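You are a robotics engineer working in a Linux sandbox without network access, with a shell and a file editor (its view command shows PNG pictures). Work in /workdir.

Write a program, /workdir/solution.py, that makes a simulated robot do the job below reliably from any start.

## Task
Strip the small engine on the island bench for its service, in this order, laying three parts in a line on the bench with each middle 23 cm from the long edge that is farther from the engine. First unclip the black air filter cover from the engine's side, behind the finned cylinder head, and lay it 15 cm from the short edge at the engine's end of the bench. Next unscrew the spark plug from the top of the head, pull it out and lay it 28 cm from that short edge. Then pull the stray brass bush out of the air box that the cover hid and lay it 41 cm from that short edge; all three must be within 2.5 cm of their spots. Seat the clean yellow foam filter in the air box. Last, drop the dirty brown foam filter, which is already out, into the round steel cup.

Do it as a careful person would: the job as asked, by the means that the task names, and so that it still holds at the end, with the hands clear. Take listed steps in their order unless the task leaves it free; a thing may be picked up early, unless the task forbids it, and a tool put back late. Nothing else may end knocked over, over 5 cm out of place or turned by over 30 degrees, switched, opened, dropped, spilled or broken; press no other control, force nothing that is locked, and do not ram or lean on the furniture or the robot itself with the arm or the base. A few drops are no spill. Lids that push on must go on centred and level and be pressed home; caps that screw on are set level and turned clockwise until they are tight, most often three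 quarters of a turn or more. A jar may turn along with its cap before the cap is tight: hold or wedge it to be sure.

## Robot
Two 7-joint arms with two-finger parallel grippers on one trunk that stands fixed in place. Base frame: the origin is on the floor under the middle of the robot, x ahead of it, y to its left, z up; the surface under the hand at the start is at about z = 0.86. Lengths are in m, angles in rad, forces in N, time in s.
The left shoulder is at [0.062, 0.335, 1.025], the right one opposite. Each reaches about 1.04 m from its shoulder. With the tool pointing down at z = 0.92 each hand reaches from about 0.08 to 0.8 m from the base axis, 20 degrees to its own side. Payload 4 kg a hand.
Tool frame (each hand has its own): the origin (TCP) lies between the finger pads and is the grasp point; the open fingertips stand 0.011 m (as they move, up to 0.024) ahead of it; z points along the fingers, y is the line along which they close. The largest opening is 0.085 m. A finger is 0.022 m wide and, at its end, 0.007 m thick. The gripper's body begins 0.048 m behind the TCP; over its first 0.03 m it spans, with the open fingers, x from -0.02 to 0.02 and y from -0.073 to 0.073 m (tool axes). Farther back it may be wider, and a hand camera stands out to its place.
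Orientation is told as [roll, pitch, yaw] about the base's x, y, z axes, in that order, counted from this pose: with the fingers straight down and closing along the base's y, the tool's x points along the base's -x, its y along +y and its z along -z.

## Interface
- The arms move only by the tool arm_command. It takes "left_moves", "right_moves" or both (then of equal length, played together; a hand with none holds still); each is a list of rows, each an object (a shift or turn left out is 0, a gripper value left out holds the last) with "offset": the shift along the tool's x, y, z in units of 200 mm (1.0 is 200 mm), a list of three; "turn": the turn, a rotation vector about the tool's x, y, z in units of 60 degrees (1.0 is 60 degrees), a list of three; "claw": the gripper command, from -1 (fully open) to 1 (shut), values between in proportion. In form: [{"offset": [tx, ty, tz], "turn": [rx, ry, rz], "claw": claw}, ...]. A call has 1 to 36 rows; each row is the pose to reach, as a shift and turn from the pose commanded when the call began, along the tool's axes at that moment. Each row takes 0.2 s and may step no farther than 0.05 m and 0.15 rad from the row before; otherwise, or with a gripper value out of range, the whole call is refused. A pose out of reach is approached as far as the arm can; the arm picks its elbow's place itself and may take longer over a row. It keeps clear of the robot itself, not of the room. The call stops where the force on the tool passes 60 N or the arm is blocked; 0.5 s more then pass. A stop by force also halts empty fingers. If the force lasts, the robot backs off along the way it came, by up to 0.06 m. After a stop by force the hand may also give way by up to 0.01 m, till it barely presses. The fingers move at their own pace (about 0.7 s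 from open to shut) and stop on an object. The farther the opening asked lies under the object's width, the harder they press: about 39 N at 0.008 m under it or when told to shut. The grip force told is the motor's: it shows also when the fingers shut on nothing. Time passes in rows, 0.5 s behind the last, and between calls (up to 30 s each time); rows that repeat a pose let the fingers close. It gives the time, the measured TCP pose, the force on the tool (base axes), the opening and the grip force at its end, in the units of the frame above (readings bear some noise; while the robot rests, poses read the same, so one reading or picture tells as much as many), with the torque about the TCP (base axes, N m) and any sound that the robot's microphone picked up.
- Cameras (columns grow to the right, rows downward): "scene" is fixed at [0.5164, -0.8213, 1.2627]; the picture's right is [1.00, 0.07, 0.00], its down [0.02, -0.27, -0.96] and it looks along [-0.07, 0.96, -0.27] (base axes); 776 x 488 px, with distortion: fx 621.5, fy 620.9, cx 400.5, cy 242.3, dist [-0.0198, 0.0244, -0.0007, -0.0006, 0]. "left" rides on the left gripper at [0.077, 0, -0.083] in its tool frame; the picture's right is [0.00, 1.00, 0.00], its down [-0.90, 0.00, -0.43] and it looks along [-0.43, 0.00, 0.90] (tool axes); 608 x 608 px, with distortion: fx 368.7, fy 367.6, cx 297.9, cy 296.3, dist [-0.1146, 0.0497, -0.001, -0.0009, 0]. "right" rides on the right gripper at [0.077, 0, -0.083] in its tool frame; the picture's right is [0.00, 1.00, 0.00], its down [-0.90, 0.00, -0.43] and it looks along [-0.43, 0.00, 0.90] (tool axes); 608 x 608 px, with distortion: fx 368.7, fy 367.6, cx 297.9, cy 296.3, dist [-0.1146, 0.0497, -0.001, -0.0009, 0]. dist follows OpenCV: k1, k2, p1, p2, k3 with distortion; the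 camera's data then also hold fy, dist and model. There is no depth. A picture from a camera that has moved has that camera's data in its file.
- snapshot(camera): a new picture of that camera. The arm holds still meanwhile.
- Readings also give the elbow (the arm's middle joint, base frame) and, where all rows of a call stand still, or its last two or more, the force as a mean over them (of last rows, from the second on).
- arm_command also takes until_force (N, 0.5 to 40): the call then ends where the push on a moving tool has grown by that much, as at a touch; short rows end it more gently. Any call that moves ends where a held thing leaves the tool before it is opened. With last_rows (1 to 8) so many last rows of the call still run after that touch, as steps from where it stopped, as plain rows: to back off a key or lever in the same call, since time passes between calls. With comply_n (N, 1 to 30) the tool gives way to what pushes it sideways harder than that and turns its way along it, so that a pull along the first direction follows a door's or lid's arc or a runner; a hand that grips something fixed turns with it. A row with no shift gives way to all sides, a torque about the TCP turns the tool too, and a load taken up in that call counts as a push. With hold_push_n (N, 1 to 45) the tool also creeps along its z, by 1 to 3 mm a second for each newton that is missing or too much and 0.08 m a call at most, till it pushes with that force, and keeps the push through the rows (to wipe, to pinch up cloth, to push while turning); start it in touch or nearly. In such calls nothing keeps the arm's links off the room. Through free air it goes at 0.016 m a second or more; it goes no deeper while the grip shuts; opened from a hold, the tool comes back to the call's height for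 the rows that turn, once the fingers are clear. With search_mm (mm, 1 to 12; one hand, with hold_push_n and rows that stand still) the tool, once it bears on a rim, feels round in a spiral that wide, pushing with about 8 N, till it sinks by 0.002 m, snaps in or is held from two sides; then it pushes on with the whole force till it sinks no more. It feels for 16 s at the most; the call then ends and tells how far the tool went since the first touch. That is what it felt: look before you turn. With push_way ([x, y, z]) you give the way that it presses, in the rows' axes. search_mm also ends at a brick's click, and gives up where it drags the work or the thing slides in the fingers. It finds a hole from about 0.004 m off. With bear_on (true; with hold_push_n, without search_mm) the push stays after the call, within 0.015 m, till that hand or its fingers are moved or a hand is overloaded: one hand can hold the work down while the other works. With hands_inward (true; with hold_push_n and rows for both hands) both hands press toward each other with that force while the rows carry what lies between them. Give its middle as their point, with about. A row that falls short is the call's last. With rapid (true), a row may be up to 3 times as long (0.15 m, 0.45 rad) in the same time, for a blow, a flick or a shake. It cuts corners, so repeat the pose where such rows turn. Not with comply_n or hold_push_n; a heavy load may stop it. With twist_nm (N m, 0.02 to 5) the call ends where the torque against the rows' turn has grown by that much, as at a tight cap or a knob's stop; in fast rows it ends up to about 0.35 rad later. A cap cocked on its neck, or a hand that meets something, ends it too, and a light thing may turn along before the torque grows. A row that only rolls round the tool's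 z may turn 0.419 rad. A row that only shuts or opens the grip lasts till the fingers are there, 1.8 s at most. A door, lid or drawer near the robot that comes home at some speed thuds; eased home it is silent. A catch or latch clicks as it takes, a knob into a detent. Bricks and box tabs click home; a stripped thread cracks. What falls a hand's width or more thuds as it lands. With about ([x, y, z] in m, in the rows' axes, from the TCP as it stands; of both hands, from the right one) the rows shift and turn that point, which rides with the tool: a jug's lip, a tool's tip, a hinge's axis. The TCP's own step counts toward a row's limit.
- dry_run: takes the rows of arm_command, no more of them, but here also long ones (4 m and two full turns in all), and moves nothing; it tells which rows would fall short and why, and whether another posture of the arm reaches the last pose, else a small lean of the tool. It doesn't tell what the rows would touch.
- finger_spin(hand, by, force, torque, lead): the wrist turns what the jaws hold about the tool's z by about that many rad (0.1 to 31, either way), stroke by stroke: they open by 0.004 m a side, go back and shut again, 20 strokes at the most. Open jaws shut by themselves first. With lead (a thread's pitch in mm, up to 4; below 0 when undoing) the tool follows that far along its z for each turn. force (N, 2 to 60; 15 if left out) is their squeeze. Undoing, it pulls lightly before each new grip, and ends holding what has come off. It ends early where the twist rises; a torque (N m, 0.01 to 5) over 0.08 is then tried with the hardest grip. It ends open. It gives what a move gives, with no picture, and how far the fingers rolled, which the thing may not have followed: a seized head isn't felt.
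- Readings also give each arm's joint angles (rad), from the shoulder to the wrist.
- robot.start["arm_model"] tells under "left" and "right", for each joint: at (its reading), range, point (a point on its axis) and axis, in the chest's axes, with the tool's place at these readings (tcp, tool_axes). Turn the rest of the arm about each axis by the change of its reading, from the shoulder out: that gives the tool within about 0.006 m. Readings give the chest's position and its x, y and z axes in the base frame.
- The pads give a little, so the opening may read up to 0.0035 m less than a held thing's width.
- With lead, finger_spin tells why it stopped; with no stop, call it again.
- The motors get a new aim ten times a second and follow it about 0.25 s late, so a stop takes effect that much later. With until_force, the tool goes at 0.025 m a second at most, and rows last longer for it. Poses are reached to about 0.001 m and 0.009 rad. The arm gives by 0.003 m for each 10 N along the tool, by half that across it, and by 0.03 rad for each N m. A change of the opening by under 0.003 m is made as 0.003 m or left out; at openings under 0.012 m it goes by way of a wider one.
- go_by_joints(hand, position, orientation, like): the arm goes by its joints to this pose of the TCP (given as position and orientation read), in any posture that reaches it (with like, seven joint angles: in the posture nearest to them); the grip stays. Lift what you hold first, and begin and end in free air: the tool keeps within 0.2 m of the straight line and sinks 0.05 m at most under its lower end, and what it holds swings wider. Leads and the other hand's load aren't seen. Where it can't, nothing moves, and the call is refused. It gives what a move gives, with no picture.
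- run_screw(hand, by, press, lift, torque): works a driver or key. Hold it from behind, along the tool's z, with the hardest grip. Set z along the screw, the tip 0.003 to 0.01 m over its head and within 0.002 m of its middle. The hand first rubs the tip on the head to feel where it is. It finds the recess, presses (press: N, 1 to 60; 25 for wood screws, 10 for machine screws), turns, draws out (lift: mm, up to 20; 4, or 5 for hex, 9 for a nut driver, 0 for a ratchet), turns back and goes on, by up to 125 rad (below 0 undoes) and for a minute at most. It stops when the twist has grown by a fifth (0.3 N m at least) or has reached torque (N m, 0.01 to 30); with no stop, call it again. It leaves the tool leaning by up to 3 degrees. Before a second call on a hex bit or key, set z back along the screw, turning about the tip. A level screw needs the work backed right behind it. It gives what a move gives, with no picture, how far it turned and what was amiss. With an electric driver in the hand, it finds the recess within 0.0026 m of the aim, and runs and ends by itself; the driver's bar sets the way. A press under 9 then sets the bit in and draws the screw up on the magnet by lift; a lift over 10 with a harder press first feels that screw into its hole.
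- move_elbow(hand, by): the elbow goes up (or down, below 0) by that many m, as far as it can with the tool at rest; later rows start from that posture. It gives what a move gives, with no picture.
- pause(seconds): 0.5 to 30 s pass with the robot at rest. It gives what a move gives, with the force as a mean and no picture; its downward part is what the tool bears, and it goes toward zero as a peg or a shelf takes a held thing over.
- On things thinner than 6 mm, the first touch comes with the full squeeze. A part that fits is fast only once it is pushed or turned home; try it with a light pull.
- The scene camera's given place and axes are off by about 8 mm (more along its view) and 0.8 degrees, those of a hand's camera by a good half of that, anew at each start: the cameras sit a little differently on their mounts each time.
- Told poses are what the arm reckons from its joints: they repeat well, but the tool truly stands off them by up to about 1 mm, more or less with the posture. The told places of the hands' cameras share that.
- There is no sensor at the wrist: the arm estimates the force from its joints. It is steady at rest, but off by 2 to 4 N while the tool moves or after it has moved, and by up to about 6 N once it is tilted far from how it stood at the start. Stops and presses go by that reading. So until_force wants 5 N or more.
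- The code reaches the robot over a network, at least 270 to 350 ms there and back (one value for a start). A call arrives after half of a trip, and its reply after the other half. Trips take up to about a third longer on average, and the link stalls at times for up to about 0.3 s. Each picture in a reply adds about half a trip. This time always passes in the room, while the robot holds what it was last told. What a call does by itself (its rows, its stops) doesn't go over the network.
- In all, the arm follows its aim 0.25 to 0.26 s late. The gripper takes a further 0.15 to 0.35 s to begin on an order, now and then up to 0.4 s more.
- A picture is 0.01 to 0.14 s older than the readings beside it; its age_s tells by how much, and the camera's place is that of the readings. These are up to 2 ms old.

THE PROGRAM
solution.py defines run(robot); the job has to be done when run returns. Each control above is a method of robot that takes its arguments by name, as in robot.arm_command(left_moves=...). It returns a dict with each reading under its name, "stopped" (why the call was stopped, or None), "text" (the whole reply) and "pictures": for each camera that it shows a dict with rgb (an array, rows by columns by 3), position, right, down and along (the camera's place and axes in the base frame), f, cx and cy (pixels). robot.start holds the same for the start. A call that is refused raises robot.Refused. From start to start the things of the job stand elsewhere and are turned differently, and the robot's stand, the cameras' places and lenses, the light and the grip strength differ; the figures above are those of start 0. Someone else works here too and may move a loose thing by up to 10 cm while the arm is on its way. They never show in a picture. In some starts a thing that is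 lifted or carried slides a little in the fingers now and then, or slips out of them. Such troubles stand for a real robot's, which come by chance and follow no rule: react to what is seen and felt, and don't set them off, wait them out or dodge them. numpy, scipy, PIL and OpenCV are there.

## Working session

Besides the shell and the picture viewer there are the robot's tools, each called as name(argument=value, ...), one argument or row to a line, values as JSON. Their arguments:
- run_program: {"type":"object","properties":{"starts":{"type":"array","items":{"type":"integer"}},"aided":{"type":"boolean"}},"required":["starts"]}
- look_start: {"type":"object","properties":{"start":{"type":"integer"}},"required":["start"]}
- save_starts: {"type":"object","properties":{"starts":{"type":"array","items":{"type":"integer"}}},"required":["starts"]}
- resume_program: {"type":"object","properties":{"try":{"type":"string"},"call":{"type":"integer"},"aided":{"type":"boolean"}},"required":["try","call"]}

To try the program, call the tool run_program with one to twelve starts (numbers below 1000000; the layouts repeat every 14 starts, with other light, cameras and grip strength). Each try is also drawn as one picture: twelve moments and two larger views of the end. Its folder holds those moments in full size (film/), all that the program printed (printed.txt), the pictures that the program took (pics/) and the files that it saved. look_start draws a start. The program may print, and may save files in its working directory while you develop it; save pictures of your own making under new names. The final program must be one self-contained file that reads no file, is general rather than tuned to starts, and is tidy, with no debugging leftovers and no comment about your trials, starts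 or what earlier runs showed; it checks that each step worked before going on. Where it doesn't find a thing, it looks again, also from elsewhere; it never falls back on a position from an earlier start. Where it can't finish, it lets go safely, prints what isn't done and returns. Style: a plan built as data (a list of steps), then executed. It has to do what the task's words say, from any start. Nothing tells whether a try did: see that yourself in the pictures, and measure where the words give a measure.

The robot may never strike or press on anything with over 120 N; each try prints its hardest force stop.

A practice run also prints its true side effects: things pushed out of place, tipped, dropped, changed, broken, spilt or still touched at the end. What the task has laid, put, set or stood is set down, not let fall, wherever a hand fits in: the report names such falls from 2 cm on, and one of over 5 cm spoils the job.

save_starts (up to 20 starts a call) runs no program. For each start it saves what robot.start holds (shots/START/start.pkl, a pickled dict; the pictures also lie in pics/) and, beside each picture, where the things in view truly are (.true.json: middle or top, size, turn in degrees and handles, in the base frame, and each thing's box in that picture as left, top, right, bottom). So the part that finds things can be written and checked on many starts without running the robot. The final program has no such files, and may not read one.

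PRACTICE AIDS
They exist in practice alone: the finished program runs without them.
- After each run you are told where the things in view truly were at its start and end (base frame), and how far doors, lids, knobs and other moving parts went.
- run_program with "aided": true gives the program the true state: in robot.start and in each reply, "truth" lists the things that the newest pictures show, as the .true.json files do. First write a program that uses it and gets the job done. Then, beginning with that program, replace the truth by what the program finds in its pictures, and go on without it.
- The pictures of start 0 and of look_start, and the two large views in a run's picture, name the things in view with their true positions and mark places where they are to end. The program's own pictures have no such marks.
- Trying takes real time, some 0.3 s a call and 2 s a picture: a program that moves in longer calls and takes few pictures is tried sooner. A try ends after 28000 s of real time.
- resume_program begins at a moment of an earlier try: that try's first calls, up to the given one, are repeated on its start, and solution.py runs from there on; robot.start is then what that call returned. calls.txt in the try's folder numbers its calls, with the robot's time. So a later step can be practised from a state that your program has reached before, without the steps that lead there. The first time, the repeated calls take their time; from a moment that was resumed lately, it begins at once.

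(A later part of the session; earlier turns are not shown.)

```bash
cd /workdir; sed -n 1,420p dev/control.py
```

```text
# ---------------------------------------------------------------- the arms
# A hand's pose is (x, y, z, lean about x, lean about y, heading); the heading is the side that its camera is on.

OPEN = 0.085
FINGERS_DOWN = np.diag([1.0, -1.0, -1.0])
CAMERA_IN_TOOL = np.array([0.077, 0.0, -0.083])
WRIST_BEHIND, WRIST_REACH = 0.31, 0.70
ROWS_A_CALL = 20


class Setback(Exception):
    """Something went wrong that another attempt may mend."""


def axes_of(pose):
    return Rotation.from_rotvec([pose[3], pose[4], 0.0]).as_matrix() @ turn_z(pose[5]) @ FINGERS_DOWN


def lean_of(pose):
    return math.hypot(pose[3], pose[4])


def shifted(pose, by):
    return pose + [*by, 0.0, 0.0, 0.0]


def lifted(pose, by):
    return shifted(pose, by * UP)


def swung(pose, angle):
    """A hand's pose turned about the vertical through the origin."""
    turn = turn_z(angle)
    return np.array([*turn @ pose[:3], *turn[:2, :2] @ pose[3:5], pose[5] + angle])


def fingertip_drop(pose, gap):
    """How far the lowest corner of the fingertips hangs under the TCP."""
    x, y, z = axes_of(pose)[2]
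    return 0.011 * abs(x) + (gap / 2 + 0.007) * abs(y) - (0.024 - 0.013 * (gap / OPEN) ** 2.2) * z


class Arm:
    def __init__(self, robot, side, rest, last_place):
        self.robot, self.side, self.last_place = robot, side, last_place
        self.camera, self.reading = Camera(), robot.start
        self.mirror = 1 if side == "right" else -1
        self.shoulder = np.add(robot.start["chest position"], robot.start["arm_model"][side]["point"][1])
        self.rest = self.stance(rest)
        self.aim = self.measured()
        self.load = None  # the thing that it holds
        self.hold = None  # the hand's pose, from that thing's foot, that sets it down

    def told(self, name):
        return self.reading[f"{self.side}_{name}"]

    def bearing(self, place):
        return math.atan2(place[1] - self.shoulder[1], place[0] - self.shoulder[0])

    def measured(self):
        axes = Rotation.from_euler("xyz", self.told("orientation")).as_matrix() @ turn_z(PI) @ FINGERS_DOWN
        hinge = np.cross(-UP, axes[:, 2])
        lean = hinge / max(np.linalg.norm(hinge), 1e-9) * math.acos(np.clip(-axes[2, 2], -1, 1))
        ahead = Rotation.from_rotvec(-lean).apply(axes[:, 0])
        roll = self.mirror * self.told("joint angles")[6]
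        heading = nearest_turn(math.atan2(ahead[1], ahead[0]), self.bearing(self.told("position")) + roll, 2 * PI)
        return np.array([*self.told("position"), *lean[:2], heading])

    def stance(self, point, heading=None, lean=0.0):
        """The pose at a point that leans away from the shoulder by at least lean, and as far as the reach needs."""
        way, out, up = self.bearing(point), apart(point, self.shoulder), point[2] - self.shoulder[2]
        while lean < 0.9 and WRIST_REACH < math.hypot(out - WRIST_BEHIND * math.sin(lean),
                                                      up + WRIST_BEHIND * math.cos(lean)):
            lean += 0.02
        return np.array([*point, lean * math.sin(way), -lean * math.cos(way), way if heading is None else heading])

    def viewpoint(self, point, distance, heading=None):
        """The pose from which the camera sees a point clear of the fingers."""
        sight = CAMERA_IN_TOOL + distance * np.array([-0.1, 0.0, 1.0])
        pose = self.stance(point + sight[2] * UP, heading, 0.15)
        return np.array([*point - axes_of(pose) @ sight, *pose[3:]])

    def command(self, rows, **options):
        try:
            self.reading = self.robot.arm_command(**{f"{self.side}_moves": rows}, **options)
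        except self.robot.Refused as refusal:
            raise Setback(f"a move was refused: {refusal}") from refusal

    def move(self, *poses, step=0.04, touch=None, bound=False):
        """Goes through the poses in straight lines; gives False where a push of touch N ends that early.

        A bound hand bears on something, so that its readings are no guide to its aim."""
        path, last = [], self.aim
        for pose in poses:
            change = pose - last
            rows = max(np.linalg.norm(change[:3]) / step, (lean_of(change) + abs(change[5])) / 0.14)
            path += list(np.linspace(last, pose, math.ceil(rows - 1e-3) + 1)[1:])
            last = pose
        for first in range(0, len(path), ROWS_A_CALL):
            part, axes = path[first:first + ROWS_A_CALL], axes_of(self.aim)
            self.command([{"offset": list((pose[:3] - self.aim[:3]) @ axes / 0.2),
                           "turn": list(Rotation.from_matrix(axes.T @ axes_of(pose)).as_rotvec() / (PI / 3))}
                          for pose in part], **({"until_force": touch} if touch else {}))
            stopped, off = self.reading["stopped"], self.measured() - part[-1]
            astray = not bound and (np.linalg.norm(off[:3]) > 0.008 or np.linalg.norm(off[3:]) > 0.05)
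            self.aim = part[-1] + off * (1 if stopped or astray else 0 if bound else 0.5)
            self.check_load()
            if stopped and touch:
                return False
            if stopped or astray:
                raise Setback(f"the {self.side} arm did not arrive: {stopped or 'out of reach'}")
        return True

    def twisted(self):
        """Whether the shoulder or the wrist has turned over, which costs reach and brings the elbow down."""
        joints = self.told("joint angles")
        return abs(joints[2]) > 1.2 or joints[5] < 0.0

    def untwist(self):
        way = self.bearing(self.aim)
        plain = [self.mirror * way, 0.3, 0.0, 1.4, 0.0, 1.5, self.mirror * (self.aim[5] - way)]
        with suppress(self.robot.Refused):
            self.reading = self.robot.go_by_joints(hand=self.side, position=self.told("position"),
                                                   orientation=self.told("orientation"), like=plain)
        self.aim = self.measured()
        self.check_load()

    def check_load(self):
        if self.load is not None:
            self.last_place[self.load] = self.aim
            if not self.grips():
                self.grip(self.load.squeeze)  # the squeeze may have eased only for a moment
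            if not self.grips():
                lost, self.load = self.load, None
                raise Setback(f"the {lost.name} slipped out of the fingers")

    def lower(self, pose):
        """Goes down into a place that should be free."""
        if not self.move(pose, step=0.01, touch=8):
            raise Setback("something is in the hand's way")

    def touch_down(self, pose):
        """Feels down for a support that is expected at pose."""
        self.move(lifted(pose, 0.018))
        for _ in range(3):
            before = self.aim[2]
            self.move(lifted(pose, -0.015), step=0.005, touch=5)
            if self.aim[2] < pose[2] + 0.004 or before - self.aim[2] < 0.002:
                break

    def rise(self, by, step=0.04):
        self.move(lifted(self.aim, by), step=step)

    def grip(self, gap):
        self.command([{"claw": 1 - 2 * gap / OPEN}])

    def grips(self):
        return self.told("grip_force") > 1.0 and self.told("finger_gap") > 0.005

    def seize(self, thing, hold):
        self.grip(thing.squeeze)
        if not self.grips():
            raise Setback(f"the fingers missed the {thing.name}")
        self.load, self.hold = thing, hold

    def release(self, *gaps):
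        self.load = None
        for gap in gaps:
            self.grip(gap)

    def look(self):
        if self.load is None and self.told("finger_gap") < OPEN - 0.005:
            self.grip(OPEN)
        return View(self.robot.snapshot(camera=self.side)["pictures"][self.side], self.camera, self.load is not None)


# ---------------------------------------------------------------- finding, taking and laying things

@dataclass(frozen=True)
class Thing:
    name: str
    finder: Callable
    ledges: tuple = ()       # on which it may come to lie if it falls
    width: float = 0.0       # between the faces that are gripped
    opening: float = OPEN    # of the fingers on their way down
    squeeze: float = 0.0     # the opening asked for while it is held
    tips: float = 0.0        # height of the fingertips over its foot
    waist: float = 0.0       # height of the gripped place over its foot
    symmetry: float = PI     # turn after which it can be gripped alike
    handles: tuple = (0.0,)  # where along it, from its middle, it may be gripped


FOAM_GRIP = dict(width=0.06, opening=0.082, squeeze=0.046, symmetry=PI / 2)
COVER = Thing("air filter cover", find_cover, (ON_HEAD,), width=0.012, opening=0.04, tips=0.0155, waist=0.024)
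PLUG = Thing("spark plug", find_plug, (ON_HEAD,), width=0.019, opening=0.038, tips=0.002, waist=0.01,
             handles=(-0.019, 0.023))  # its round parts, as the hexagon would roll between the fingers
BUSH = Thing("brass bush", find_bush, (ON_HEAD,), width=0.026, opening=0.038, tips=0.003, waist=0.007, symmetry=PI / 6)
CLEAN_FOAM = Thing("clean filter", find_clean_foam, (ON_HEAD, ON_BOX), tips=0.013, waist=0.018, **FOAM_GRIP)
DIRTY_FOAM = Thing("dirty filter", find_dirty_foam, tips=0.007, waist=0.014, **FOAM_GRIP)
CUP = Thing("steel cup", find_cup)

CARRY_Z, OVER_ENGINE_Z, FREE_AIR_Z = BENCH_Z + 0.105, HEAD_Z + 0.085, HEAD_Z + 0.17
ENGINE_ZONE = ((-0.20, -0.17), (0.24, 0.24))
HAND_PLAN = np.array([(-0.04, -0.075, 0), (-0.04, 0.075, 0), (0.04, -0.075, 0), (0.04, 0.075, 0), (0.12, 0, 0)])
SEARCH_GRID = [(u, v, 0) for u in (0.13, 0.32, 0.51) for v in (0.12, 0.28, 0.44, 0.62)]
UNMOVED = 0.015


def outside(points, area):
    """How far points lie outside a rectangle; below 0 within it."""
    beyond = np.maximum(np.subtract(area[0], points[..., :2]), points[..., :2] - area[1])
    return np.linalg.norm(beyond.clip(0), axis=-1) + beyond.max(-1).clip(None, 0)


def grasp_pose(arm, thing, foot, heading, lean=0.0):
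    pose = arm.stance(foot + 0.07 * UP, heading, lean)
    height = thing.tips + max(fingertip_drop(pose, gap) for gap in (thing.opening, thing.squeeze or thing.width))
    along = axes_of(pose)[:, 2]
    return np.array([*foot + thing.waist * UP + along * (height - thing.waist) / along[2], *pose[3:]])


def delivery_pose(arm, foot):
    """The pose that stands the load at foot. The hand leans outward; if steeply, half sideways to spare the wrist."""
    hold = arm.hold
    if lean_of(hold) > 0.05:
        way = arm.bearing(foot) + (arm.mirror if lean_of(hold) > 0.4 else 0.0)
        hold = swung(hold, way - math.atan2(hold[3], -hold[4]))
    pose = max(hold, arm.stance(foot + 0.07 * UP, hold[5]), key=lean_of)
    return np.array([*foot + Rotation.from_rotvec([*pose[3:5] - hold[3:5], 0.0]).apply(hold[:3]), *pose[3:]])


def take(arm, thing, foot, heading, lean=0.0, handle=(0.0, 0.0, 0.0)):
    """Grips the thing that stands at foot, from somewhere over it."""
    pose = grasp_pose(arm, thing, foot + handle, heading, lean)
    arm.grip(thing.opening)
    arm.move(lifted(pose, 0.04))
    arm.lower(pose)
    arm.seize(thing, shifted(pose, -foot))


class Job:
    def __init__(self, robot):
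        self.site = Site()
        self.overviews = []
        self.last_place = {}  # where each loose thing was last seen or held
        self.home = {}        # where on the bench each thing that has been handled can be put down
        self.left = Arm(robot, "left", np.array([0.35, 0.45, 1.22]), self.last_place)
        self.right = Arm(robot, "right", np.array([0.30, -0.46, 1.20]), self.last_place)

    def other(self, arm):
        return self.right if arm is self.left else self.left

    def made_safe(self, arm, pose):
        """The pose, raised over what stands there and leaning as far as the reach then needs."""
        engine = self.site.engine
        clearance = 0.0 if engine is None else max(0.0, outside(local(engine, pose[:3]), ENGINE_ZONE))
        pose = lifted(pose, max(pose[2], CARRY_Z, OVER_ENGINE_Z - 2.5 * clearance) - pose[2])
        return max(pose, arm.stance(pose[:3], pose[5]), key=lean_of)

    def travel(self, arm, goal):
        """Goes up, across and down, once the other arm is out of the way."""
        if goal is not arm.rest:
            self.park(self.other(arm))
        if arm.twisted():
            arm.move(self.made_safe(arm, lifted(arm.aim, max(0.0, FREE_AIR_Z - arm.aim[2]))))
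            arm.untwist()
        path = np.linspace(arm.aim, goal, math.ceil(apart(arm.aim, goal) / 0.03) + 2)
        arm.move(*(self.made_safe(arm, pose) for pose in path), goal)

    def park(self, arm):
        if np.linalg.norm(arm.aim[:3] - arm.rest[:3]) > 0.02:
            self.travel(arm, arm.rest)

    def look_at(self, arm, point, distance, heading=None):
        self.travel(arm, self.made_safe(arm, arm.viewpoint(point, distance, heading)))
        return arm.look()

    def find(self, thing, view):
        pose, top = self.site.find(thing.finder, view, thing.ledges)
        if pose is not None:
            self.last_place[thing] = pose
        return pose, top

    def locate(self, arm, thing):
        """Looks where the thing last was, then all over the bench; gives its flat pose (or None) and the top view."""
        for view in self.overviews:
            if thing not in self.last_place:
                self.find(thing, view)
        hints = [self.last_place[thing]] if thing in self.last_place else []
        grid = [place for place in placed(self.site.bench, SEARCH_GRID)
                if apart(place, arm.shoulder) < 0.9 and apart(place, self.other(arm).rest) > 0.22]
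        for place in hints + sorted(grid, key=partial(apart, (hints or [arm.aim])[0])):
            pose, top = self.find(thing, self.look_at(arm, at(place, BENCH_Z), 0.29))
            if pose is not None:
                break
        return pose, top

    def clearest_grip(self, arm, thing, pose, top, wanted):
        """The heading and the handle that best keep the hand off other things, the engine and its bolts."""
        clutter = top.seen & ((top.light < 0.4) | (np.abs(top.yellowness) > 0.07))
        sweep = np.linspace(thing.width / 2 + 0.006, thing.opening / 2 + 0.014, 4)

        def cost(grip):
            heading, handle = grip
            frame = (*(pose + handle)[:2], heading)
            fingers = placed(frame, [(x, y, top.z) for x in (-0.012, 0, 0.012) for y in (*sweep, *-sweep)])
            if top.z == BENCH_Z:
                intrusion = -outside(local(self.site.engine, placed(frame, HAND_PLAN)), ENGINE_BULK).min()
                crowding = 6 * top.read(clutter, fingers).mean() + 40 * max(0.0, intrusion)
            else:
                from_bolts = np.linalg.norm(np.abs(local(self.site.engine, fingers)[:, :2]) - BOLT_OFFSET, axis=1)
                crowding = 100 * (0.016 - from_bolts).clip(0).sum()
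            return crowding + 0.4 * abs(heading - wanted) + 9 * (abs(heading - arm.bearing(pose)) > 2.6)

        return min(((nearest_turn(pose[2] + turn, arm.bearing(pose), 2 * PI), turn_z(pose[2]) @ [along, 0.0, 0.0])
                    for turn in np.arange(0, 2 * PI - 0.01, thing.symmetry) for along in thing.handles), key=cost)

    def fetch(self, arm, thing, heading=None):
        """Picks up a loose thing, after a last look from close over it; gives False if it is nowhere."""
        pose, top = self.locate(arm, thing)
        for _ in range(3):
            if pose is None:
                return False
            heading, _ = self.clearest_grip(arm, thing, pose, top, arm.bearing(pose) if heading is None else heading)
            self.travel(arm, lifted(grasp_pose(arm, thing, at(pose, top.z), heading), 0.08))
            expected, level = pose, top.z
            pose, top = self.find(thing, arm.look())
            if pose is None:
                pose, top = self.locate(arm, thing)
            if pose is not None and top.z == level and apart(pose, expected) < UNMOVED:
                self.home.setdefault(thing, pose)
                heading, handle = self.clearest_grip(arm, thing, pose, top, heading)
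                take(arm, thing, at(pose, top.z), heading, handle=handle)
                return True
        raise Setback(f"the {thing.name} is not where it was")

    def set_down(self, arm, place):
        pose, opening = delivery_pose(arm, at(place, BENCH_Z)), arm.load.opening
        self.travel(arm, lifted(pose, 0.05))
        arm.touch_down(pose)
        gap = arm.told("finger_gap")
        arm.release(gap + 0.006, max(opening, min(gap + 0.014, OPEN)))
        arm.rise(0.06)


# ---------------------------------------------------------------- the steps

FROM_LONG_EDGE = 0.23
SPOT_TOLERANCE = 0.018
PLUG_GRIP_Z = HEAD_Z + 0.029
PLUG_AT_A_SLANT = np.array([0.0085, 0.0, HEAD_Z + 0.031, 0.0, 0.7, 0.0])
PLUG_LAID_FLAT = np.array([-0.005, 0.0, 0.025, 0.0, -0.62, 0.0])
STROKE = 2 * PI / 3
BOX_RIM = rectangle(0.039, 0.037, BOX_RIM_Z, 0)[:, :3]


def sight(view, outline, near=None):
    """The flat pose of the bench's corner or the cylinder head in a view, or None."""
    cell, fine, span = (0.004, 0.015, 0.3) if outline is BENCH_CORNER else (0.002, 0.04, 0.2)
    if near is None:
        pose, score = search(view, outline, view.middle(outline[0, 2]), span, np.arange(-0.4, 0.41, fine), cell)
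    else:
        pose, score = search(view, outline, near, 0.035, near[2] + fine * np.arange(-4, 5), cell)
    normals = trace(view, outline, pose, 8)[2]
    both_ways = len(normals) > 20 and np.linalg.svd(normals, compute_uv=False)[1] > 2.5
    return pose if score > 0.33 and both_ways else None


def sight_first(job, arm, outline, places, distance):
    for place in places:
        view = job.look_at(arm, at(place, outline[0, 2]), distance, 0.0)
        pose = sight(view, outline)
        if pose is not None:
            return view, pose
    raise Setback("the bench's corner or the engine was not found")


def survey(job):
    """Sights the bench's corner and the cylinder head from several sides, which also shows how the cameras sit."""
    left, right = job.left, job.right
    first = right.look()
    view, corner = sight_first(job, right, BENCH_CORNER, [(0.42, -0.2), (0.42, 0.0), (0.42, -0.4), (0.6, -0.2)], 0.45)
    corner_views = [view, first, job.look_at(right, placed(corner, [0.1, 0.1, BENCH_Z]), 0.28, corner[2] + 1.7),
                    job.look_at(left, placed(corner, [0.1, 0.18, BENCH_Z]), 0.42)]
    beside = placed(corner, [(0.25, 0.6, 0), (0.25, 0.45, 0), (0.25, 0.72, 0), (0.45, 0.6, 0)])
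    view, head = sight_first(job, left, HEAD_TOP, beside, 0.3)
    head_views = [view]
    for spin in (-PI / 2, PI / 2):
        job.travel(left, left.stance(at(head, HEAD_Z + 0.115), head[2] + spin))
        head_views.append(left.look())
    head_views.append(job.look_at(left, placed(head, [0.05, 0.01, HEAD_Z]), 0.23, head[2]))
    heads = [(view, pose) for view in head_views if (pose := sight(view, HEAD_TOP, head)) is not None]
    corners = [(view, pose) for view in corner_views if (pose := sight(view, BENCH_CORNER, corner)) is not None]
    if len(heads) < 3 or len(corners) < 3 or job.site.measure(heads, corners) > 0.6:
        job.site = Site()
        raise Setback("the views of the bench and the engine do not agree")
    job.overviews = corner_views + head_views[:1]


def surveyed(job):
    return job.site.engine is not None


def find_in_box(job, finder):
    """A thing's flat pose (or None) on the air box's floor and the top view, from up to three sides."""
    box = job.site.box
    for distance, spin in ((0.22, 0.0), (0.27, 0.9), (0.24, -0.9)):
        view = job.look_at(job.left, at(box, BOX_FLOOR_Z), distance, box[2] + spin)
        pose, top = job.site.find(finder, view, [IN_BOX])
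        if top.z == BOX_FLOOR_Z:
            return pose, top
    return None, top


def unclip_cover(job):
    arm, box = job.left, job.site.box
    foot = at(box, BOX_RIM_Z - 0.005)
    job.travel(arm, lifted(grasp_pose(arm, COVER, foot, box[2]), 0.07))
```

```bash
cd /workdir; sed -n 420,680p dev/control.py
```

```text
    job.travel(arm, lifted(grasp_pose(arm, COVER, foot, box[2]), 0.07))
    take(arm, COVER, foot, box[2])
    arm.rise(0.022, step=0.005)


def unscrew_plug(job):
    """Turns the plug anticlockwise, stroke by stroke, until it follows a light pull."""
    arm, engine = job.left, job.site.engine

    def stroke_start():
        return arm.stance(at(engine, PLUG_GRIP_Z), engine[2] - STROKE / 2)

    def mid_plane():
        pose = arm.measured()
        across = axes_of(pose)[:2, 1]
        return [*across, across @ pose[:2]]

    job.travel(arm, lifted(stroke_start(), 0.06))
    arm.grip(0.04)
    arm.lower(stroke_start())
    for _ in range(24):
        arm.grip(0.0)
        if not arm.grips():
            raise Setback("the fingers missed the spark plug")
        planes = [mid_plane()]
        arm.move(arm.aim + [0, 0, 0, 0, 0, STROKE], bound=True)
        planes.append(mid_plane())
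        height = arm.measured()[2]
        arm.move(lifted(arm.aim, 0.004), bound=True)
        free = arm.measured()[2] - height > 0.0025
        arm.move(lifted(arm.aim, -0.004), bound=True)
        arm.grip(0.036)
        # The gripped plug draws the hand onto its mid-plane, so two grips tell its axis better than the camera.
        axis = np.linalg.solve(np.array(planes)[:, :2], np.array(planes)[:, 2])
        if apart(axis, engine) < 0.006:
            engine[:2] = axis
        arm.move(stroke_start())
        if free:
            return
    raise Setback("the spark plug does not come free")


def remove_plug(job):
    """Takes the unscrewed plug out at a slant, so that a mild lean the other way lays it flat."""
    arm, engine = job.left, job.site.engine
    unscrew_plug(job)
    pose = shifted(swung(PLUG_AT_A_SLANT, engine[2] - STROKE), at(engine, 0.0))
    arm.move(arm.stance(at(engine, PLUG_GRIP_Z), pose[5]), pose)
    arm.seize(PLUG, PLUG_LAID_FLAT)
    arm.rise(0.024, step=0.005)


def centre_bush(job, pose):
    """Draws the bush away from the box's walls with the shut fingertips on its top, allowing for their sliding."""
    arm, box = job.left, job.site.box
    offset = local(box, at(pose, 0.0)).clip([-0.02, -0.014, 0.0], [0.02, 0.014, 0.0])
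    start = arm.stance(placed(box, offset + (BOX_FLOOR_Z + 0.036) * UP), box[2])
    job.travel(arm, lifted(start, 0.07))
    arm.grip(0.0)
    arm.lower(lifted(start, 0.018))
    arm.touch_down(start)
    arm.move(shifted(arm.aim, at(1.5 * (box - pose), -0.001)), step=0.003, bound=True)
    arm.rise(0.07)


def pull_bush(job):
    arm, box = job.left, job.site.box
    for _ in range(3):
        pose, _ = find_in_box(job, find_bush)
        if pose is None:
            raise Setback("the bush is not to be seen in the air box")
        x, y, _ = local(box, at(pose, 0.0))
        if abs(x) < 0.012 and abs(y) < 0.005:
            foot = placed(box, [x, np.clip(y, -0.002, 0.002), BOX_FLOOR_Z])
            arm.move(lifted(grasp_pose(arm, BUSH, foot, box[2], lean=0.25), 0.09))
            take(arm, BUSH, foot, box[2], lean=0.25)
            arm.rise(0.05, step=0.02)
            return
        centre_bush(job, pose)
    raise Setback("the bush lies too near to the air box's wall")


def spot(job, from_short_edge):
    return placed(job.site.bench, [from_short_edge, FROM_LONG_EDGE, BENCH_Z])


def strip(part, take_off, from_short_edge, job):
    """Takes a part off the engine, or up from where it has come to lie, and lays it on its spot."""
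    job.home[part] = spot(job, from_short_edge)
    if job.left.load is None and not (part in job.last_place and job.fetch(job.left, part)):
        take_off(job)
    job.set_down(job.left, job.home[part])


def lies_on_spot(part, from_short_edge, job):
    pose, _ = job.locate(job.left, part)
    return pose is not None and apart(pose, spot(job, from_short_edge)) < SPOT_TOLERANCE


def fetch_filter(job, arm, foam, heading=None):
    """Picks up a filter, and a second time if it sits off the middle of the fingers."""
    found = job.fetch(arm, foam, heading)
    if found and abs(foam_offset(arm.look(), arm.aim[:3] - arm.hold[:3], arm.aim[5])) > 0.006:
        arm.release(foam.opening)
        arm.rise(0.06)
        found = job.fetch(arm, foam, heading)
    if not found:
        raise Setback(f"the {foam.name} was not found")


def press_filter(arm, floor, heading):
    """Presses a filter lightly down onto the floor under it with the fingertips."""
    pose = arm.stance(floor + 0.046 * UP, heading)
    arm.move(lifted(pose, 0.05))
    arm.grip(0.03)
    arm.touch_down(pose)
    arm.rise(0.06)


def seat_filter(job):
    """Lets the filter into the box as far as the fingers fit, then presses it home."""
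    arm, box = job.left, job.site.box
    if arm.load is None and not (CLEAN_FOAM in job.home and filter_is_seated(job)):
        fetch_filter(job, arm, CLEAN_FOAM, box[2])
    if arm.load is not None:
        pose = shifted(swung(arm.hold, box[2] - arm.hold[5]), at(box, BOX_FLOOR_Z + 0.02))
        job.travel(arm, lifted(pose, 0.035))
        arm.move(pose, step=0.005, touch=5)
        arm.release(0.058, 0.072)
        arm.rise(0.045)
    press_filter(arm, at(box, BOX_FLOOR_Z), box[2])


def filter_is_seated(job):
    pose, top = find_in_box(job, find_clean_foam)
    return pose is not None and top.read(yellow(top), placed(job.site.box, BOX_RIM)).mean() < 0.08


def locate_cup(job):
    """The cup's flat pose, once two looks in a row agree, and the top view."""
    for _ in range(4):
        expected = job.last_place.get(CUP)
        cup, top = job.locate(job.right, CUP)
        if cup is None:
            break
        if expected is not None and apart(cup, expected) < UNMOVED:
            return cup, top
    raise Setback("the steel cup was not found")


def discard_filter(job):
    """Drops the filter from the cup's mouth, then sees to it that no corner stays caught on the wall."""
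    arm = job.right
    if arm.load is None:
        if filter_is_in_cup(job):
            return
        fetch_filter(job, arm, DIRTY_FOAM)
    cup, _ = locate_cup(job)
    pose = delivery_pose(arm, at(cup, CUP_RIM_Z - 0.007))  # any deeper, the opening fingers would jam in the cup
    job.travel(arm, lifted(pose, 0.035))
    if not shows_cup(arm.look(), cup):
        raise Setback("the steel cup is no longer under the hand")
    arm.move(pose, step=0.01, touch=5)
    arm.release(0.072)
    arm.rise(0.04)
    press_filter(arm, at(cup, CUP_FLOOR_Z), pose[5])


def filter_is_in_cup(job):
    cup, top = locate_cup(job)
    middle = top.cast(at(cup, CUP_RIM_Z - 0.02)[None])[0]
    return any(cv2.contourArea(np.float32(blob)) > 0.0012 and apart(blob.mean(0), middle) < 0.03
               for blob in top.blobs(brown(top), 0.018))


# ---------------------------------------------------------------- the plan

ATTEMPTS = 6


@dataclass(frozen=True)
class Step:
    what: str
    do: Callable
    check: Callable


def make_plan():
    parts = [("unclip", COVER, unclip_cover, 0.15),
             ("unscrew", PLUG, remove_plug, 0.28),
             ("pull out", BUSH, pull_bush, 0.41)]
    return [
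        Step("measure the bench and the engine", survey, surveyed),
        *(Step(f"{verb} the {part.name} and lay it on its spot",
               partial(strip, part, take_off, from_short_edge), partial(lies_on_spot, part, from_short_edge))
          for verb, part, take_off, from_short_edge in parts),
        Step("seat the clean filter in the air box", seat_filter, filter_is_seated),
        Step("drop the dirty filter into the steel cup", discard_filter, filter_is_in_cup),
    ]


def tried(what, action, *arguments):
    """The action's result; False, and a printed word, where it meets a setback or a picture it cannot read."""
    try:
        return action(*arguments)
    except (Setback, ValueError, cv2.error) as setback:
        print(f"{what}: {setback}")
        return False


def back_off(job):
    """Takes the empty hands up and away from whatever they are near."""
    for arm in (job.left, job.right):
        if arm.load is None:
            if arm.grips():
                arm.grip(min(OPEN, arm.told("finger_gap") + 0.012))
            arm.move(job.made_safe(arm, arm.aim))


def attempt(job, step):
    back_off(job)
    step.do(job)
    if not step.check(job):
        raise Setback("not right yet")
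    return True


def carry_out(job, step):
    return any(tried(step.what, attempt, job, step) for _ in range(ATTEMPTS))


def withdraw(job):
    """Sets down what a hand still holds and parks both arms."""
    for arm in (job.left, job.right):
        if arm.load is not None:
            job.set_down(arm, job.home[arm.load])
    back_off(job)
    job.park(job.left)
    job.park(job.right)
    return True


def run(robot):
    job, plan = Job(robot), make_plan()
    undone = list(plan)
    while undone and carry_out(job, undone[0]):
        undone.pop(0)
    if not undone:
        # Someone may have moved a thing meanwhile, so every result is checked once more.
        undone = [step for step in plan if not (tried(step.what, step.check, job) or carry_out(job, step))]
    any(tried("clear the hands", withdraw, job) for _ in range(ATTEMPTS))
    print("Not done: " + "; ".join(step.what for step in undone) if undone else "The job is done.")
```

```bash
cd /workdir; cat dev/vision.py
```

```text
"""Strips a small engine for its service: cover, plug and bush off, clean filter in, dirty filter into the cup."""
import math
from contextlib import suppress
from dataclasses import dataclass
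from functools import partial
from typing import Callable

import cv2
import numpy as np
from scipy.optimize import least_squares
from scipy.spatial.transform import Rotation

PI = math.pi
UP = np.array([0.0, 0.0, 1.0])

# Heights above the floor and sizes of the parts, in m. A flat pose is (x, y, yaw).
BENCH_Z = 0.86
CUP_FLOOR_Z = BENCH_Z + 0.003
CUP_RIM_Z = BENCH_Z + 0.05
BOX_FLOOR_Z = BENCH_Z + 0.129
BOX_RIM_Z = BENCH_Z + 0.165
HEAD_Z = BENCH_Z + 0.186
BOLT_OFFSET = 0.044
BOX_ON_ENGINE = (0.11, 0.035)
ENGINE_BULK = ((-0.12, -0.10), (0.16, 0.16))
WORK_AREA = ((0.0, 0.0), (0.72, 0.78))


def turn_z(angle):
    c, s = math.cos(angle), math.sin(angle)
    return np.array([[c, -s, 0.0], [s, c, 0.0], [0.0, 0.0, 1.0]])


def placed(pose, points):
    """Points given in the frame of a flat pose, in the base frame."""
    return np.asarray(points, float) @ turn_z(pose[2]).T + [pose[0], pose[1], 0.0]


def local(pose, points):
    """Points given in the base frame, in the frame of a flat pose."""
    return (np.asarray(points, float) - [pose[0], pose[1], 0.0]) @ turn_z(pose[2])


def at(place, z):
    return np.array([place[0], place[1], z])


def apart(a, b):
    return math.hypot(a[0] - b[0], a[1] - b[1])


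def nearest_turn(angle, wanted, period):
    """The angle, give or take whole periods, that lies nearest to the wanted one."""
    return angle + period * round((wanted - angle) / period)


# ---------------------------------------------------------------- pictures

class Camera:
    """A hand camera; its mount is the shift and turn by which it sits off its told place."""

    def __init__(self):
        self.mount = np.zeros(6)


class View:
    """A picture of a hand camera, with the hand and its load masked out."""

    def __init__(self, picture, camera, loaded=False):
        self.picture, self.camera = picture, camera
        self.rgb = np.asarray(picture["rgb"], np.float32)
        self.told = np.array([picture[key] for key in ("right", "down", "along")], float)
        self.free = np.ones(self.rgb.shape[:2], np.uint8)
        hand = [(0, 235), (135, 235), (135, 310), (400, 310), (400, 700), (0, 700)] if loaded else \
               [(0, 500), (105, 500), (105, 345), (195, 345), (400, 520), (400, 700), (0, 700)]
        for side in (-1, 1):
            cv2.fillPoly(self.free, [np.int32([(picture["cx"] + side * u, v) for u, v in hand])], 0)

    def frame(self, mount=None):
        mount = self.camera.mount if mount is None else mount
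        return self.picture["position"] + mount[:3] @ self.told, Rotation.from_rotvec(mount[3:]).as_matrix() @ self.told

    def project(self, points, mount=None):
        eye, axes = self.frame(mount)
        q = (np.asarray(points) - eye) @ axes.T
        depth = np.maximum(q[..., 2], 1e-3)
        x, y = np.clip(q[..., 0] / depth, -3, 3), np.clip(q[..., 1] / depth, -3, 3)
        k1, k2, p1, p2, k3 = self.picture["dist"]
        r = x * x + y * y
        gain = 1 + r * (k1 + r * (k2 + r * k3))
        u = x * gain + 2 * p1 * x * y + p2 * (r + 2 * x * x)
        v = y * gain + 2 * p2 * x * y + p1 * (r + 2 * y * y)
        return np.stack([self.picture["cx"] + self.picture["f"] * u, self.picture["cy"] + self.picture["fy"] * v], -1)

    def sample(self, pixels):
        """The colours at a grid of pixels, and which of them show the room."""
        u, v = np.float32(pixels[..., 0]), np.float32(pixels[..., 1])
        colour = cv2.remap(self.rgb, u, v, cv2.INTER_LINEAR, borderMode=cv2.BORDER_REPLICATE)
        return colour, cv2.remap(self.free, u, v, cv2.INTER_NEAREST) > 0

    def middle(self, z):
        """Where the middle of the picture's free part meets the height z."""
        eye, axes = self.frame()
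        ray = axes[2] - 0.15 * axes[1]
        return eye + ray * (z - eye[2]) / ray[2]


class TopView:
    """A view redrawn from straight above on the plane at height z."""

    def __init__(self, view, centre, half, z, cell):
        n = int(half / cell)
        self.view, self.z, self.cell = view, z, cell
        x, y = np.meshgrid(*(c + np.arange(-n, n + 1) * cell for c in centre[:2]), indexing="ij")
        self.points = np.stack([x, y, np.full(x.shape, z)], -1)
        self.colour, self.seen = view.sample(view.project(self.points))
        self.open = self.seen.copy()
        self.wood = self.light = self.yellowness = self.redness = None

    def compare_with(self, wood):
        """Tells the colours against that of the bench's wood, which takes out exposure and colour cast."""
        self.wood = wood
        red, self.light, blue = np.moveaxis(cv2.GaussianBlur(self.colour, (0, 0), 0.6) / wood, 2, 0)
        self.yellowness = (self.light - blue) / (self.light + 0.25)
        self.redness = (red - self.light) / (red + 0.25)
        return self

    def read(self, layer, points):
        """A layer's values where these points appear."""
        cells = np.round((self.cast(points) - self.points[0, 0, :2]) / self.cell).astype(int).clip(0, len(layer) - 1)
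        return layer[cells[:, 0], cells[:, 1]]

    def cast(self, points):
        """Where points off the plane appear on it."""
        eye = self.view.frame()[0]
        return (eye + (points - eye) * (eye[2] - self.z) / np.maximum(eye[2] - points[:, 2:], 0.02))[:, :2]

    def behind(self, points):
        """The cells that a convex body with these corners hides."""
        cells = np.int32((self.cast(points) - self.points[0, 0, :2]) / self.cell)[:, ::-1]
        return cv2.fillConvexPoly(np.zeros(self.seen.shape, np.uint8), cv2.convexHull(cells.copy()), 1) > 0

    def blobs(self, mask, least_width=0.0):
        """The outlines of a mask's wholly seen patches, less what is narrower than least_width."""
        size = int(least_width / self.cell) | 1
        mask = cv2.morphologyEx(np.uint8(mask & self.open), cv2.MORPH_OPEN,
                                cv2.getStructuringElement(cv2.MORPH_ELLIPSE, (size, size)))
        inner = cv2.erode(np.uint8(self.seen), np.ones((3, 3)))
        contours = [c[:, 0, ::-1].T for c in cv2.findContours(mask, cv2.RETR_EXTERNAL, cv2.CHAIN_APPROX_NONE)[0]]
        return [self.points[i, j, :2] for i, j in contours if len(i) >= 12 and inner[i, j].all()]


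# ---------------------------------------------------------------- outlines
# An outline is rows of (x, y, z, outward normal, polarity); polarity is 1 if lighter inside, -1 if darker, else 0.

def polyline(corners, z, polarity, step):
    rows = []
    for a, b in zip(np.array(corners[:-1], float), np.array(corners[1:], float)):
        n = max(2, round(apart(a, b) / step))
        way = (b - a) / apart(a, b)
        rows += [(*(a + (b - a) * (i + 0.5) / n), z, way[1], -way[0], 0, polarity) for i in range(n)]
    return np.array(rows)


def rectangle(x, y, z, polarity, step=0.004):
    return polyline([(-x, -y), (x, -y), (x, y), (-x, y), (-x, -y)], z, polarity, step)


def circle(radius, z, polarity, n, x=0.0, y=0.0):
    return np.array([(x + radius * math.cos(a), y + radius * math.sin(a), z, math.cos(a), math.sin(a), 0, polarity)
                     for a in np.arange(n) * 2 * PI / n])


def raised(outline, z):
    return outline + [0, 0, z, 0, 0, 0, 0]


BENCH_CORNER = polyline([(0, 0.4), (0, 0), (0.45, 0)], BENCH_Z, 1, 0.008)
HEAD_TOP = rectangle(0.06, 0.06, HEAD_Z, 0)
HEAD_BOLTS = np.vstack([circle(0.00355, HEAD_Z + 0.01, -1, 16, x * BOLT_OFFSET, y * BOLT_OFFSET)
                        for x in (-1, 1) for y in (-1, 1)])
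CUP_RIM = circle(0.047, CUP_RIM_Z, 0, 64)
COVER_RIB = rectangle(0.023, 0.006, 0.03, 0, 0.002)
LYING_PLUG = np.vstack([
    polyline([(0.020, 0.0095), (0.008, 0.0095), (0.008, -0.0095), (0.020, -0.0095), (0.020, -0.006), (0.033, -0.006),
              (0.033, 0.006), (0.020, 0.006), (0.020, 0.0095)], 0.011, -1, 0.002),
    polyline([(-0.004, 0.006), (-0.028, 0.006)], 0.011, 0, 0.003),
    polyline([(-0.028, -0.006), (-0.004, -0.006)], 0.011, 0, 0.003)])


def search(view, outline, centre, span, yaws, cell):
    """The flat pose within span of centre at which an outline best meets the view's edges, and its score (up to 1)."""
    pad = int(np.hypot(outline[:, 0], outline[:, 1]).max() / cell) + 2
    top = TopView(view, centre, span + pad * cell, outline[0, 2], cell)
    gx, gy = np.gradient(cv2.GaussianBlur(np.log(top.colour.mean(2) + 25), (0, 0), 1.0))
    weight = cv2.erode(np.uint8(top.seen), np.ones((5, 5))) / (np.hypot(gx, gy) + 0.04)
    gx, gy = gx * weight, gy * weight
    n = len(gx) - 2 * pad
    best_pose, best_score = None, -np.inf
    for yaw in yaws:
        score = np.zeros((n, n), np.float32)
        cells = np.round(outline[:, :3] @ turn_z(yaw).T / cell).astype(int) + pad
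        for (i, j, _), (nx, ny, _), polarity in zip(cells, outline[:, 3:6] @ turn_z(yaw).T, outline[:, 6]):
            a, b = gx[i:i + n, j:j + n], gy[i:i + n, j:j + n]
            across = a * nx + b * ny
            score += -polarity * across if polarity else np.abs(across) - np.abs(a * ny - b * nx)
        i, j = np.unravel_index(score.argmax(), score.shape)
        if score[i, j] / len(outline) > best_score:
            best_pose, best_score = np.array([*top.points[i + pad, j + pad, :2], yaw]), score[i, j] / len(outline)
    return best_pose, best_score


def trace(view, outline, pose, reach):
    """The outline's points that have an edge within reach pixels, with that edge's pixel and normal."""
    points = placed(pose, outline[:, :3])
    outward = outline[:, 3:6] @ turn_z(pose[2]).T
    pixels = view.project(points)
    along = view.project(points + 1e-4 * np.cross(UP, outward)) - pixels
    normals = np.column_stack([along[:, 1], -along[:, 0]]) / (np.linalg.norm(along, axis=1)[:, None] + 1e-12)
    normals *= np.sign(((view.project(points + 1e-4 * outward) - pixels) * normals).sum(1))[:, None]
    steps = np.arange(-reach - 2, reach + 2.1, 0.5)
    colour, seen = view.sample(pixels[:, None] + steps[:, None] * normals[:, None])
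    slope = np.gradient(cv2.GaussianBlur(colour, (7, 1), 1.2), axis=1)
    polarity = outline[:, 6:]
    edge = np.where(polarity == 0, np.linalg.norm(slope, axis=2) / math.sqrt(3), -polarity * slope.mean(2))
    peak = (edge[:, 1:-1] >= edge[:, :-2]) & (edge[:, 1:-1] > edge[:, 2:])
    k = (peak * edge[:, 1:-1] / (1 + 2 * (steps[1:-1] / reach) ** 2)).argmax(1) + 1
    rows = np.arange(len(k))
    before, top, after = (edge[rows, k + d] for d in (-1, 0, 1))
    shift = steps[k] + 0.25 * (before - after) / np.minimum(before - 2 * top + after, -1e-6)
    found = seen.all(1) & peak[rows, k - 1] & (top > 1.5)
    return outline[found, :3], (pixels + shift[:, None] * normals)[found], normals[found]


# ---------------------------------------------------------------- the bench, the engine and the cameras

@dataclass(frozen=True)
class Ledge:
    """A level place on the engine on which a thing can lie."""
    middle: tuple
    half_width: float
    z: float


ON_HEAD = Ledge((0.0, 0.0), 0.06, HEAD_Z)
ON_BOX = Ledge(BOX_ON_ENGINE, 0.04, BOX_RIM_Z - 0.008)  # what lies on the rim sags into the box
IN_BOX = Ledge(BOX_ON_ENGINE, 0.03, BOX_FLOOR_Z)


class Site:
    """The bench's frame has its origin at the corner the task measures from; the engine's is on the plug's axis."""

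    def __init__(self):
        self.bench = self.engine = None

    @property
    def box(self):
        return np.array([*placed(self.engine, [*BOX_ON_ENGINE, 0.0])[:2], self.engine[2]])

    def measure(self, head_views, corner_views):
        """Fits both frames and the cameras' mounts to (view, rough pose) pairs; gives the misfit in pixels."""
        sightings = [(view, pose, 0) for view, pose in head_views] + [(view, pose, 1) for view, pose in corner_views]
        cameras = list({id(view.camera): view.camera for view, _, _ in sightings}.values())
        owner = [[camera is view.camera for camera in cameras].index(True) for view, _, _ in sightings]
        leeway = np.tile([0.0025] * 3 + [0.0045] * 3, len(cameras))

        def misses(x, edges):
            frames, mounts = x[:6].reshape(2, 3), x[6:].reshape(-1, 6)
            return np.concatenate([((view.project(placed(frames[kind], points), mounts[i]) - pixels) * normals).sum(1)
                                   for (view, _, kind), i, (points, pixels, normals) in zip(sightings, owner, edges)])

        def cost(x, edges, reach):
            """Stray edges count for little, and all edges for less than their number, as they share their errors."""
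            miss = misses(x, edges) / (reach / 4)
            return np.concatenate([x[6:] / leeway, 0.2 * reach * np.sign(miss) * np.sqrt(np.log1p(miss ** 2))])

        x = np.concatenate([head_views[0][1], corner_views[0][1]] + [camera.mount for camera in cameras])
        edges = [trace(view, (HEAD_TOP, BENCH_CORNER)[kind], pose, 8) for view, pose, kind in sightings]
        outlines = np.vstack([HEAD_TOP, HEAD_BOLTS]), BENCH_CORNER
        for reach, next_reach in ((12, 4), (4, 3), (3, 3), (3, 3)):
            x = least_squares(cost, x, args=(edges, reach), x_scale=0.001).x
            self.engine, self.bench = x[:3], x[3:6]
            for camera, mount in zip(cameras, x[6:].reshape(-1, 6)):
                camera.mount = mount
            edges = [trace(view, outlines[kind], x[3 * kind:3 * kind + 3], next_reach) for view, _, kind in sightings]
        return np.median(np.abs(misses(x, edges)))

    def on_bench(self, view):
        """The top view of the bench's open surface."""
        top = TopView(view, view.middle(BENCH_Z), min(0.45, view.frame()[0][2] - BENCH_Z + 0.05), BENCH_Z, 0.0015)
        top.open &= top.behind(placed(self.bench, box_corners(*WORK_AREA, (BENCH_Z, BENCH_Z + 0.03))))
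        top.open &= ~top.behind(placed(self.engine, box_corners(*ENGINE_BULK, (BENCH_Z, HEAD_Z - 0.06))))
        return top.compare_with(wood_colour(top.colour[top.open] if top.open.any() else top.colour[top.seen]))

    def find(self, finder, view, ledges=()):
        """A thing's flat pose (or None) on one of the ledges or on the bench, and the top view of that level."""
        bench = self.on_bench(view)
        for ledge in ledges:
            middle = placed(self.engine, [*ledge.middle, 0.0])
            top = TopView(view, middle, ledge.half_width + 0.04, ledge.z, 0.0008).compare_with(bench.wood)
            pose = finder(top)
            if pose is not None and np.abs(pose - middle)[:2].max() < ledge.half_width:
                return pose, top
        return finder(bench), bench


def wood_colour(colours):
    """Its brightness is that of the lit wood, its hue that of the wood that is not overexposed."""
    light = np.percentile(colours[:, 1], 75) + 1
    wood = colours[colours[:, 1] + 1 > 0.65 * light] + 1
    wood = wood[wood[:, 0] <= max(248, np.percentile(wood[:, 0], 10))]
    return light * np.median(wood / wood[:, 1:2], axis=0)


def box_corners(low, high, heights):
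    return np.array([(x, y, z) for x in (low[0], high[0]) for y in (low[1], high[1]) for z in heights])


# ---------------------------------------------------------------- the loose things
# Each finder takes a top view and gives the thing's flat pose, or None.

def block(x, y, height, rounding):
    """The corners of an upright block with rounded sides."""
    return np.array([(math.copysign(x - rounding, math.cos(a)) + rounding * math.cos(a),
                      math.copysign(y - rounding, math.sin(a)) + rounding * math.sin(a), z)
                     for a in (np.arange(16) + 0.5) * PI / 8 for z in (0.0, height)])


FOAM_BODY = block(0.031, 0.030, 0.024, 0.004)
COVER_BODY = block(0.0395, 0.0395, 0.013, 0.005)
BUSH_BODY = block(0.013, 0.013, 0.012, 0.013)
AROUND = circle(1, 0, 0, 24)[:, :2]


def fit_body(top, blobs, body, tolerance):
    """The flat pose at which a convex body's silhouette best matches one of the blobs."""
    def extent(pose):
        return (top.cast(placed(pose, body) + top.z * UP) @ AROUND.T).max(0)

    best_pose, best_error = None, tolerance
    for blob in blobs:
        (x, y), sides, angle = cv2.minAreaRect(np.float32(blob))
        if not 1.2 * body[:, 0].max() < max(sides) < 3.6 * body[:, 0].max():
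            continue
        reach = (blob @ AROUND.T).max(0) + top.cell / 2
        fit = least_squares(lambda pose: extent(pose) - reach, [x, y, math.radians(angle)],
                            loss="soft_l1", f_scale=0.001, x_scale=[0.001, 0.001, 0.03], max_nfev=30)
        error = np.abs(fit.fun).mean()
        if error < best_error:
            best_pose, best_error = fit.x, error
    return best_pose


def brown(top):
    return (top.light < 0.4 + 2.5 * top.yellowness) & (top.yellowness > 0.01) & (top.yellowness < 0.15)


def yellow(top):
    return (top.light > 0.35) & (top.yellowness > np.where(top.light > 0.85, 0.07, 0.15))


def find_clean_foam(top):
    return fit_body(top, top.blobs(yellow(top), 0.008), FOAM_BODY, 0.004)


def find_dirty_foam(top):
    return fit_body(top, top.blobs(brown(top), 0.012), FOAM_BODY, 0.004)


def foam_offset(view, foot, heading):
    """How far a gripped foam sits ahead of foot: its front edge is where the picture turns most sharply bluer."""
    offsets = np.arange(-0.023, 0.037, 0.001)
    strip = [[(0.033 + x, y, foot[2]) for x in offsets] for y in (-0.01, 0.0, 0.01)]
    colour, _ = view.sample(view.project(placed((foot[0], foot[1], heading), strip)))
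    return offsets[np.gradient(np.log(colour[..., 2].mean(0) + 10)).argmax()]


def find_bush(top):
    brass = cv2.morphologyEx(np.uint8(top.yellowness > 0.13), cv2.MORPH_CLOSE, np.ones((3, 3))) > 0
    return fit_body(top, top.blobs(brass), BUSH_BODY, 0.003)


def find_cover(top):
    """Its yaw is along the rib."""
    pose = fit_body(top, top.blobs((top.light < 0.7) & (top.yellowness < -0.015), 0.012), COVER_BODY, 0.003)
    if pose is None:
        return None
    rib, score = search(top.view, raised(COVER_RIB, top.z), pose, 0.004, [pose[2], pose[2] + PI / 2], 0.001)
    return np.array([*pose[:2], rib[2]]) if score > 0.16 else None


def find_plug(top):
    """Its yaw points from the terminal to the thread."""
    best_pose, best_score = None, 0.46
    for blob in top.blobs((top.light < 0.55) & (top.redness > 0.07), 0.004):
        centre, sides, _ = cv2.minAreaRect(np.float32(blob))
        if not (0.015 < max(sides) < 0.045 and min(sides) > 0.009):
            continue
        pose, score = search(top.view, raised(LYING_PLUG, top.z), centre, 0.034, np.arange(0, 2 * PI, 0.1), 0.001)
        porcelain = placed(pose, [(x, 0, top.z + 0.012) for x in (-0.008, -0.014, -0.02)])
        soot = placed(pose, [(0.014, y, top.z + 0.012) for y in (-0.006, 0.006)])
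        if score > best_score and top.read(top.seen, porcelain).all() and \
                top.read(top.light, soot).max() < 0.55 < np.median(top.read(top.light, porcelain)):
            best_pose, best_score = pose, score
    return best_pose


def find_cup(top):
    pose, _ = search(top.view, CUP_RIM, top.view.middle(CUP_RIM_Z), 0.4 * len(top.seen) * top.cell, [0.0], 0.002)
    pose, score = search(top.view, CUP_RIM, pose, 0.004, [0.0], 0.001)
    share_seen = top.read(top.seen, placed(pose, CUP_RIM[:, :3])).mean()
    stands_free = top.read(top.open, at(pose, BENCH_Z)[None])[0]
    return pose if stands_free and share_seen > 0.6 and score > 0.40 * share_seen else None


def shows_cup(view, cup):
    """Whether the cup's rim shows round the load, where it is expected."""
    return search(View(view.picture, view.camera), CUP_RIM, cup, 0.004, [0.0], 0.001)[1] > 0.12
```

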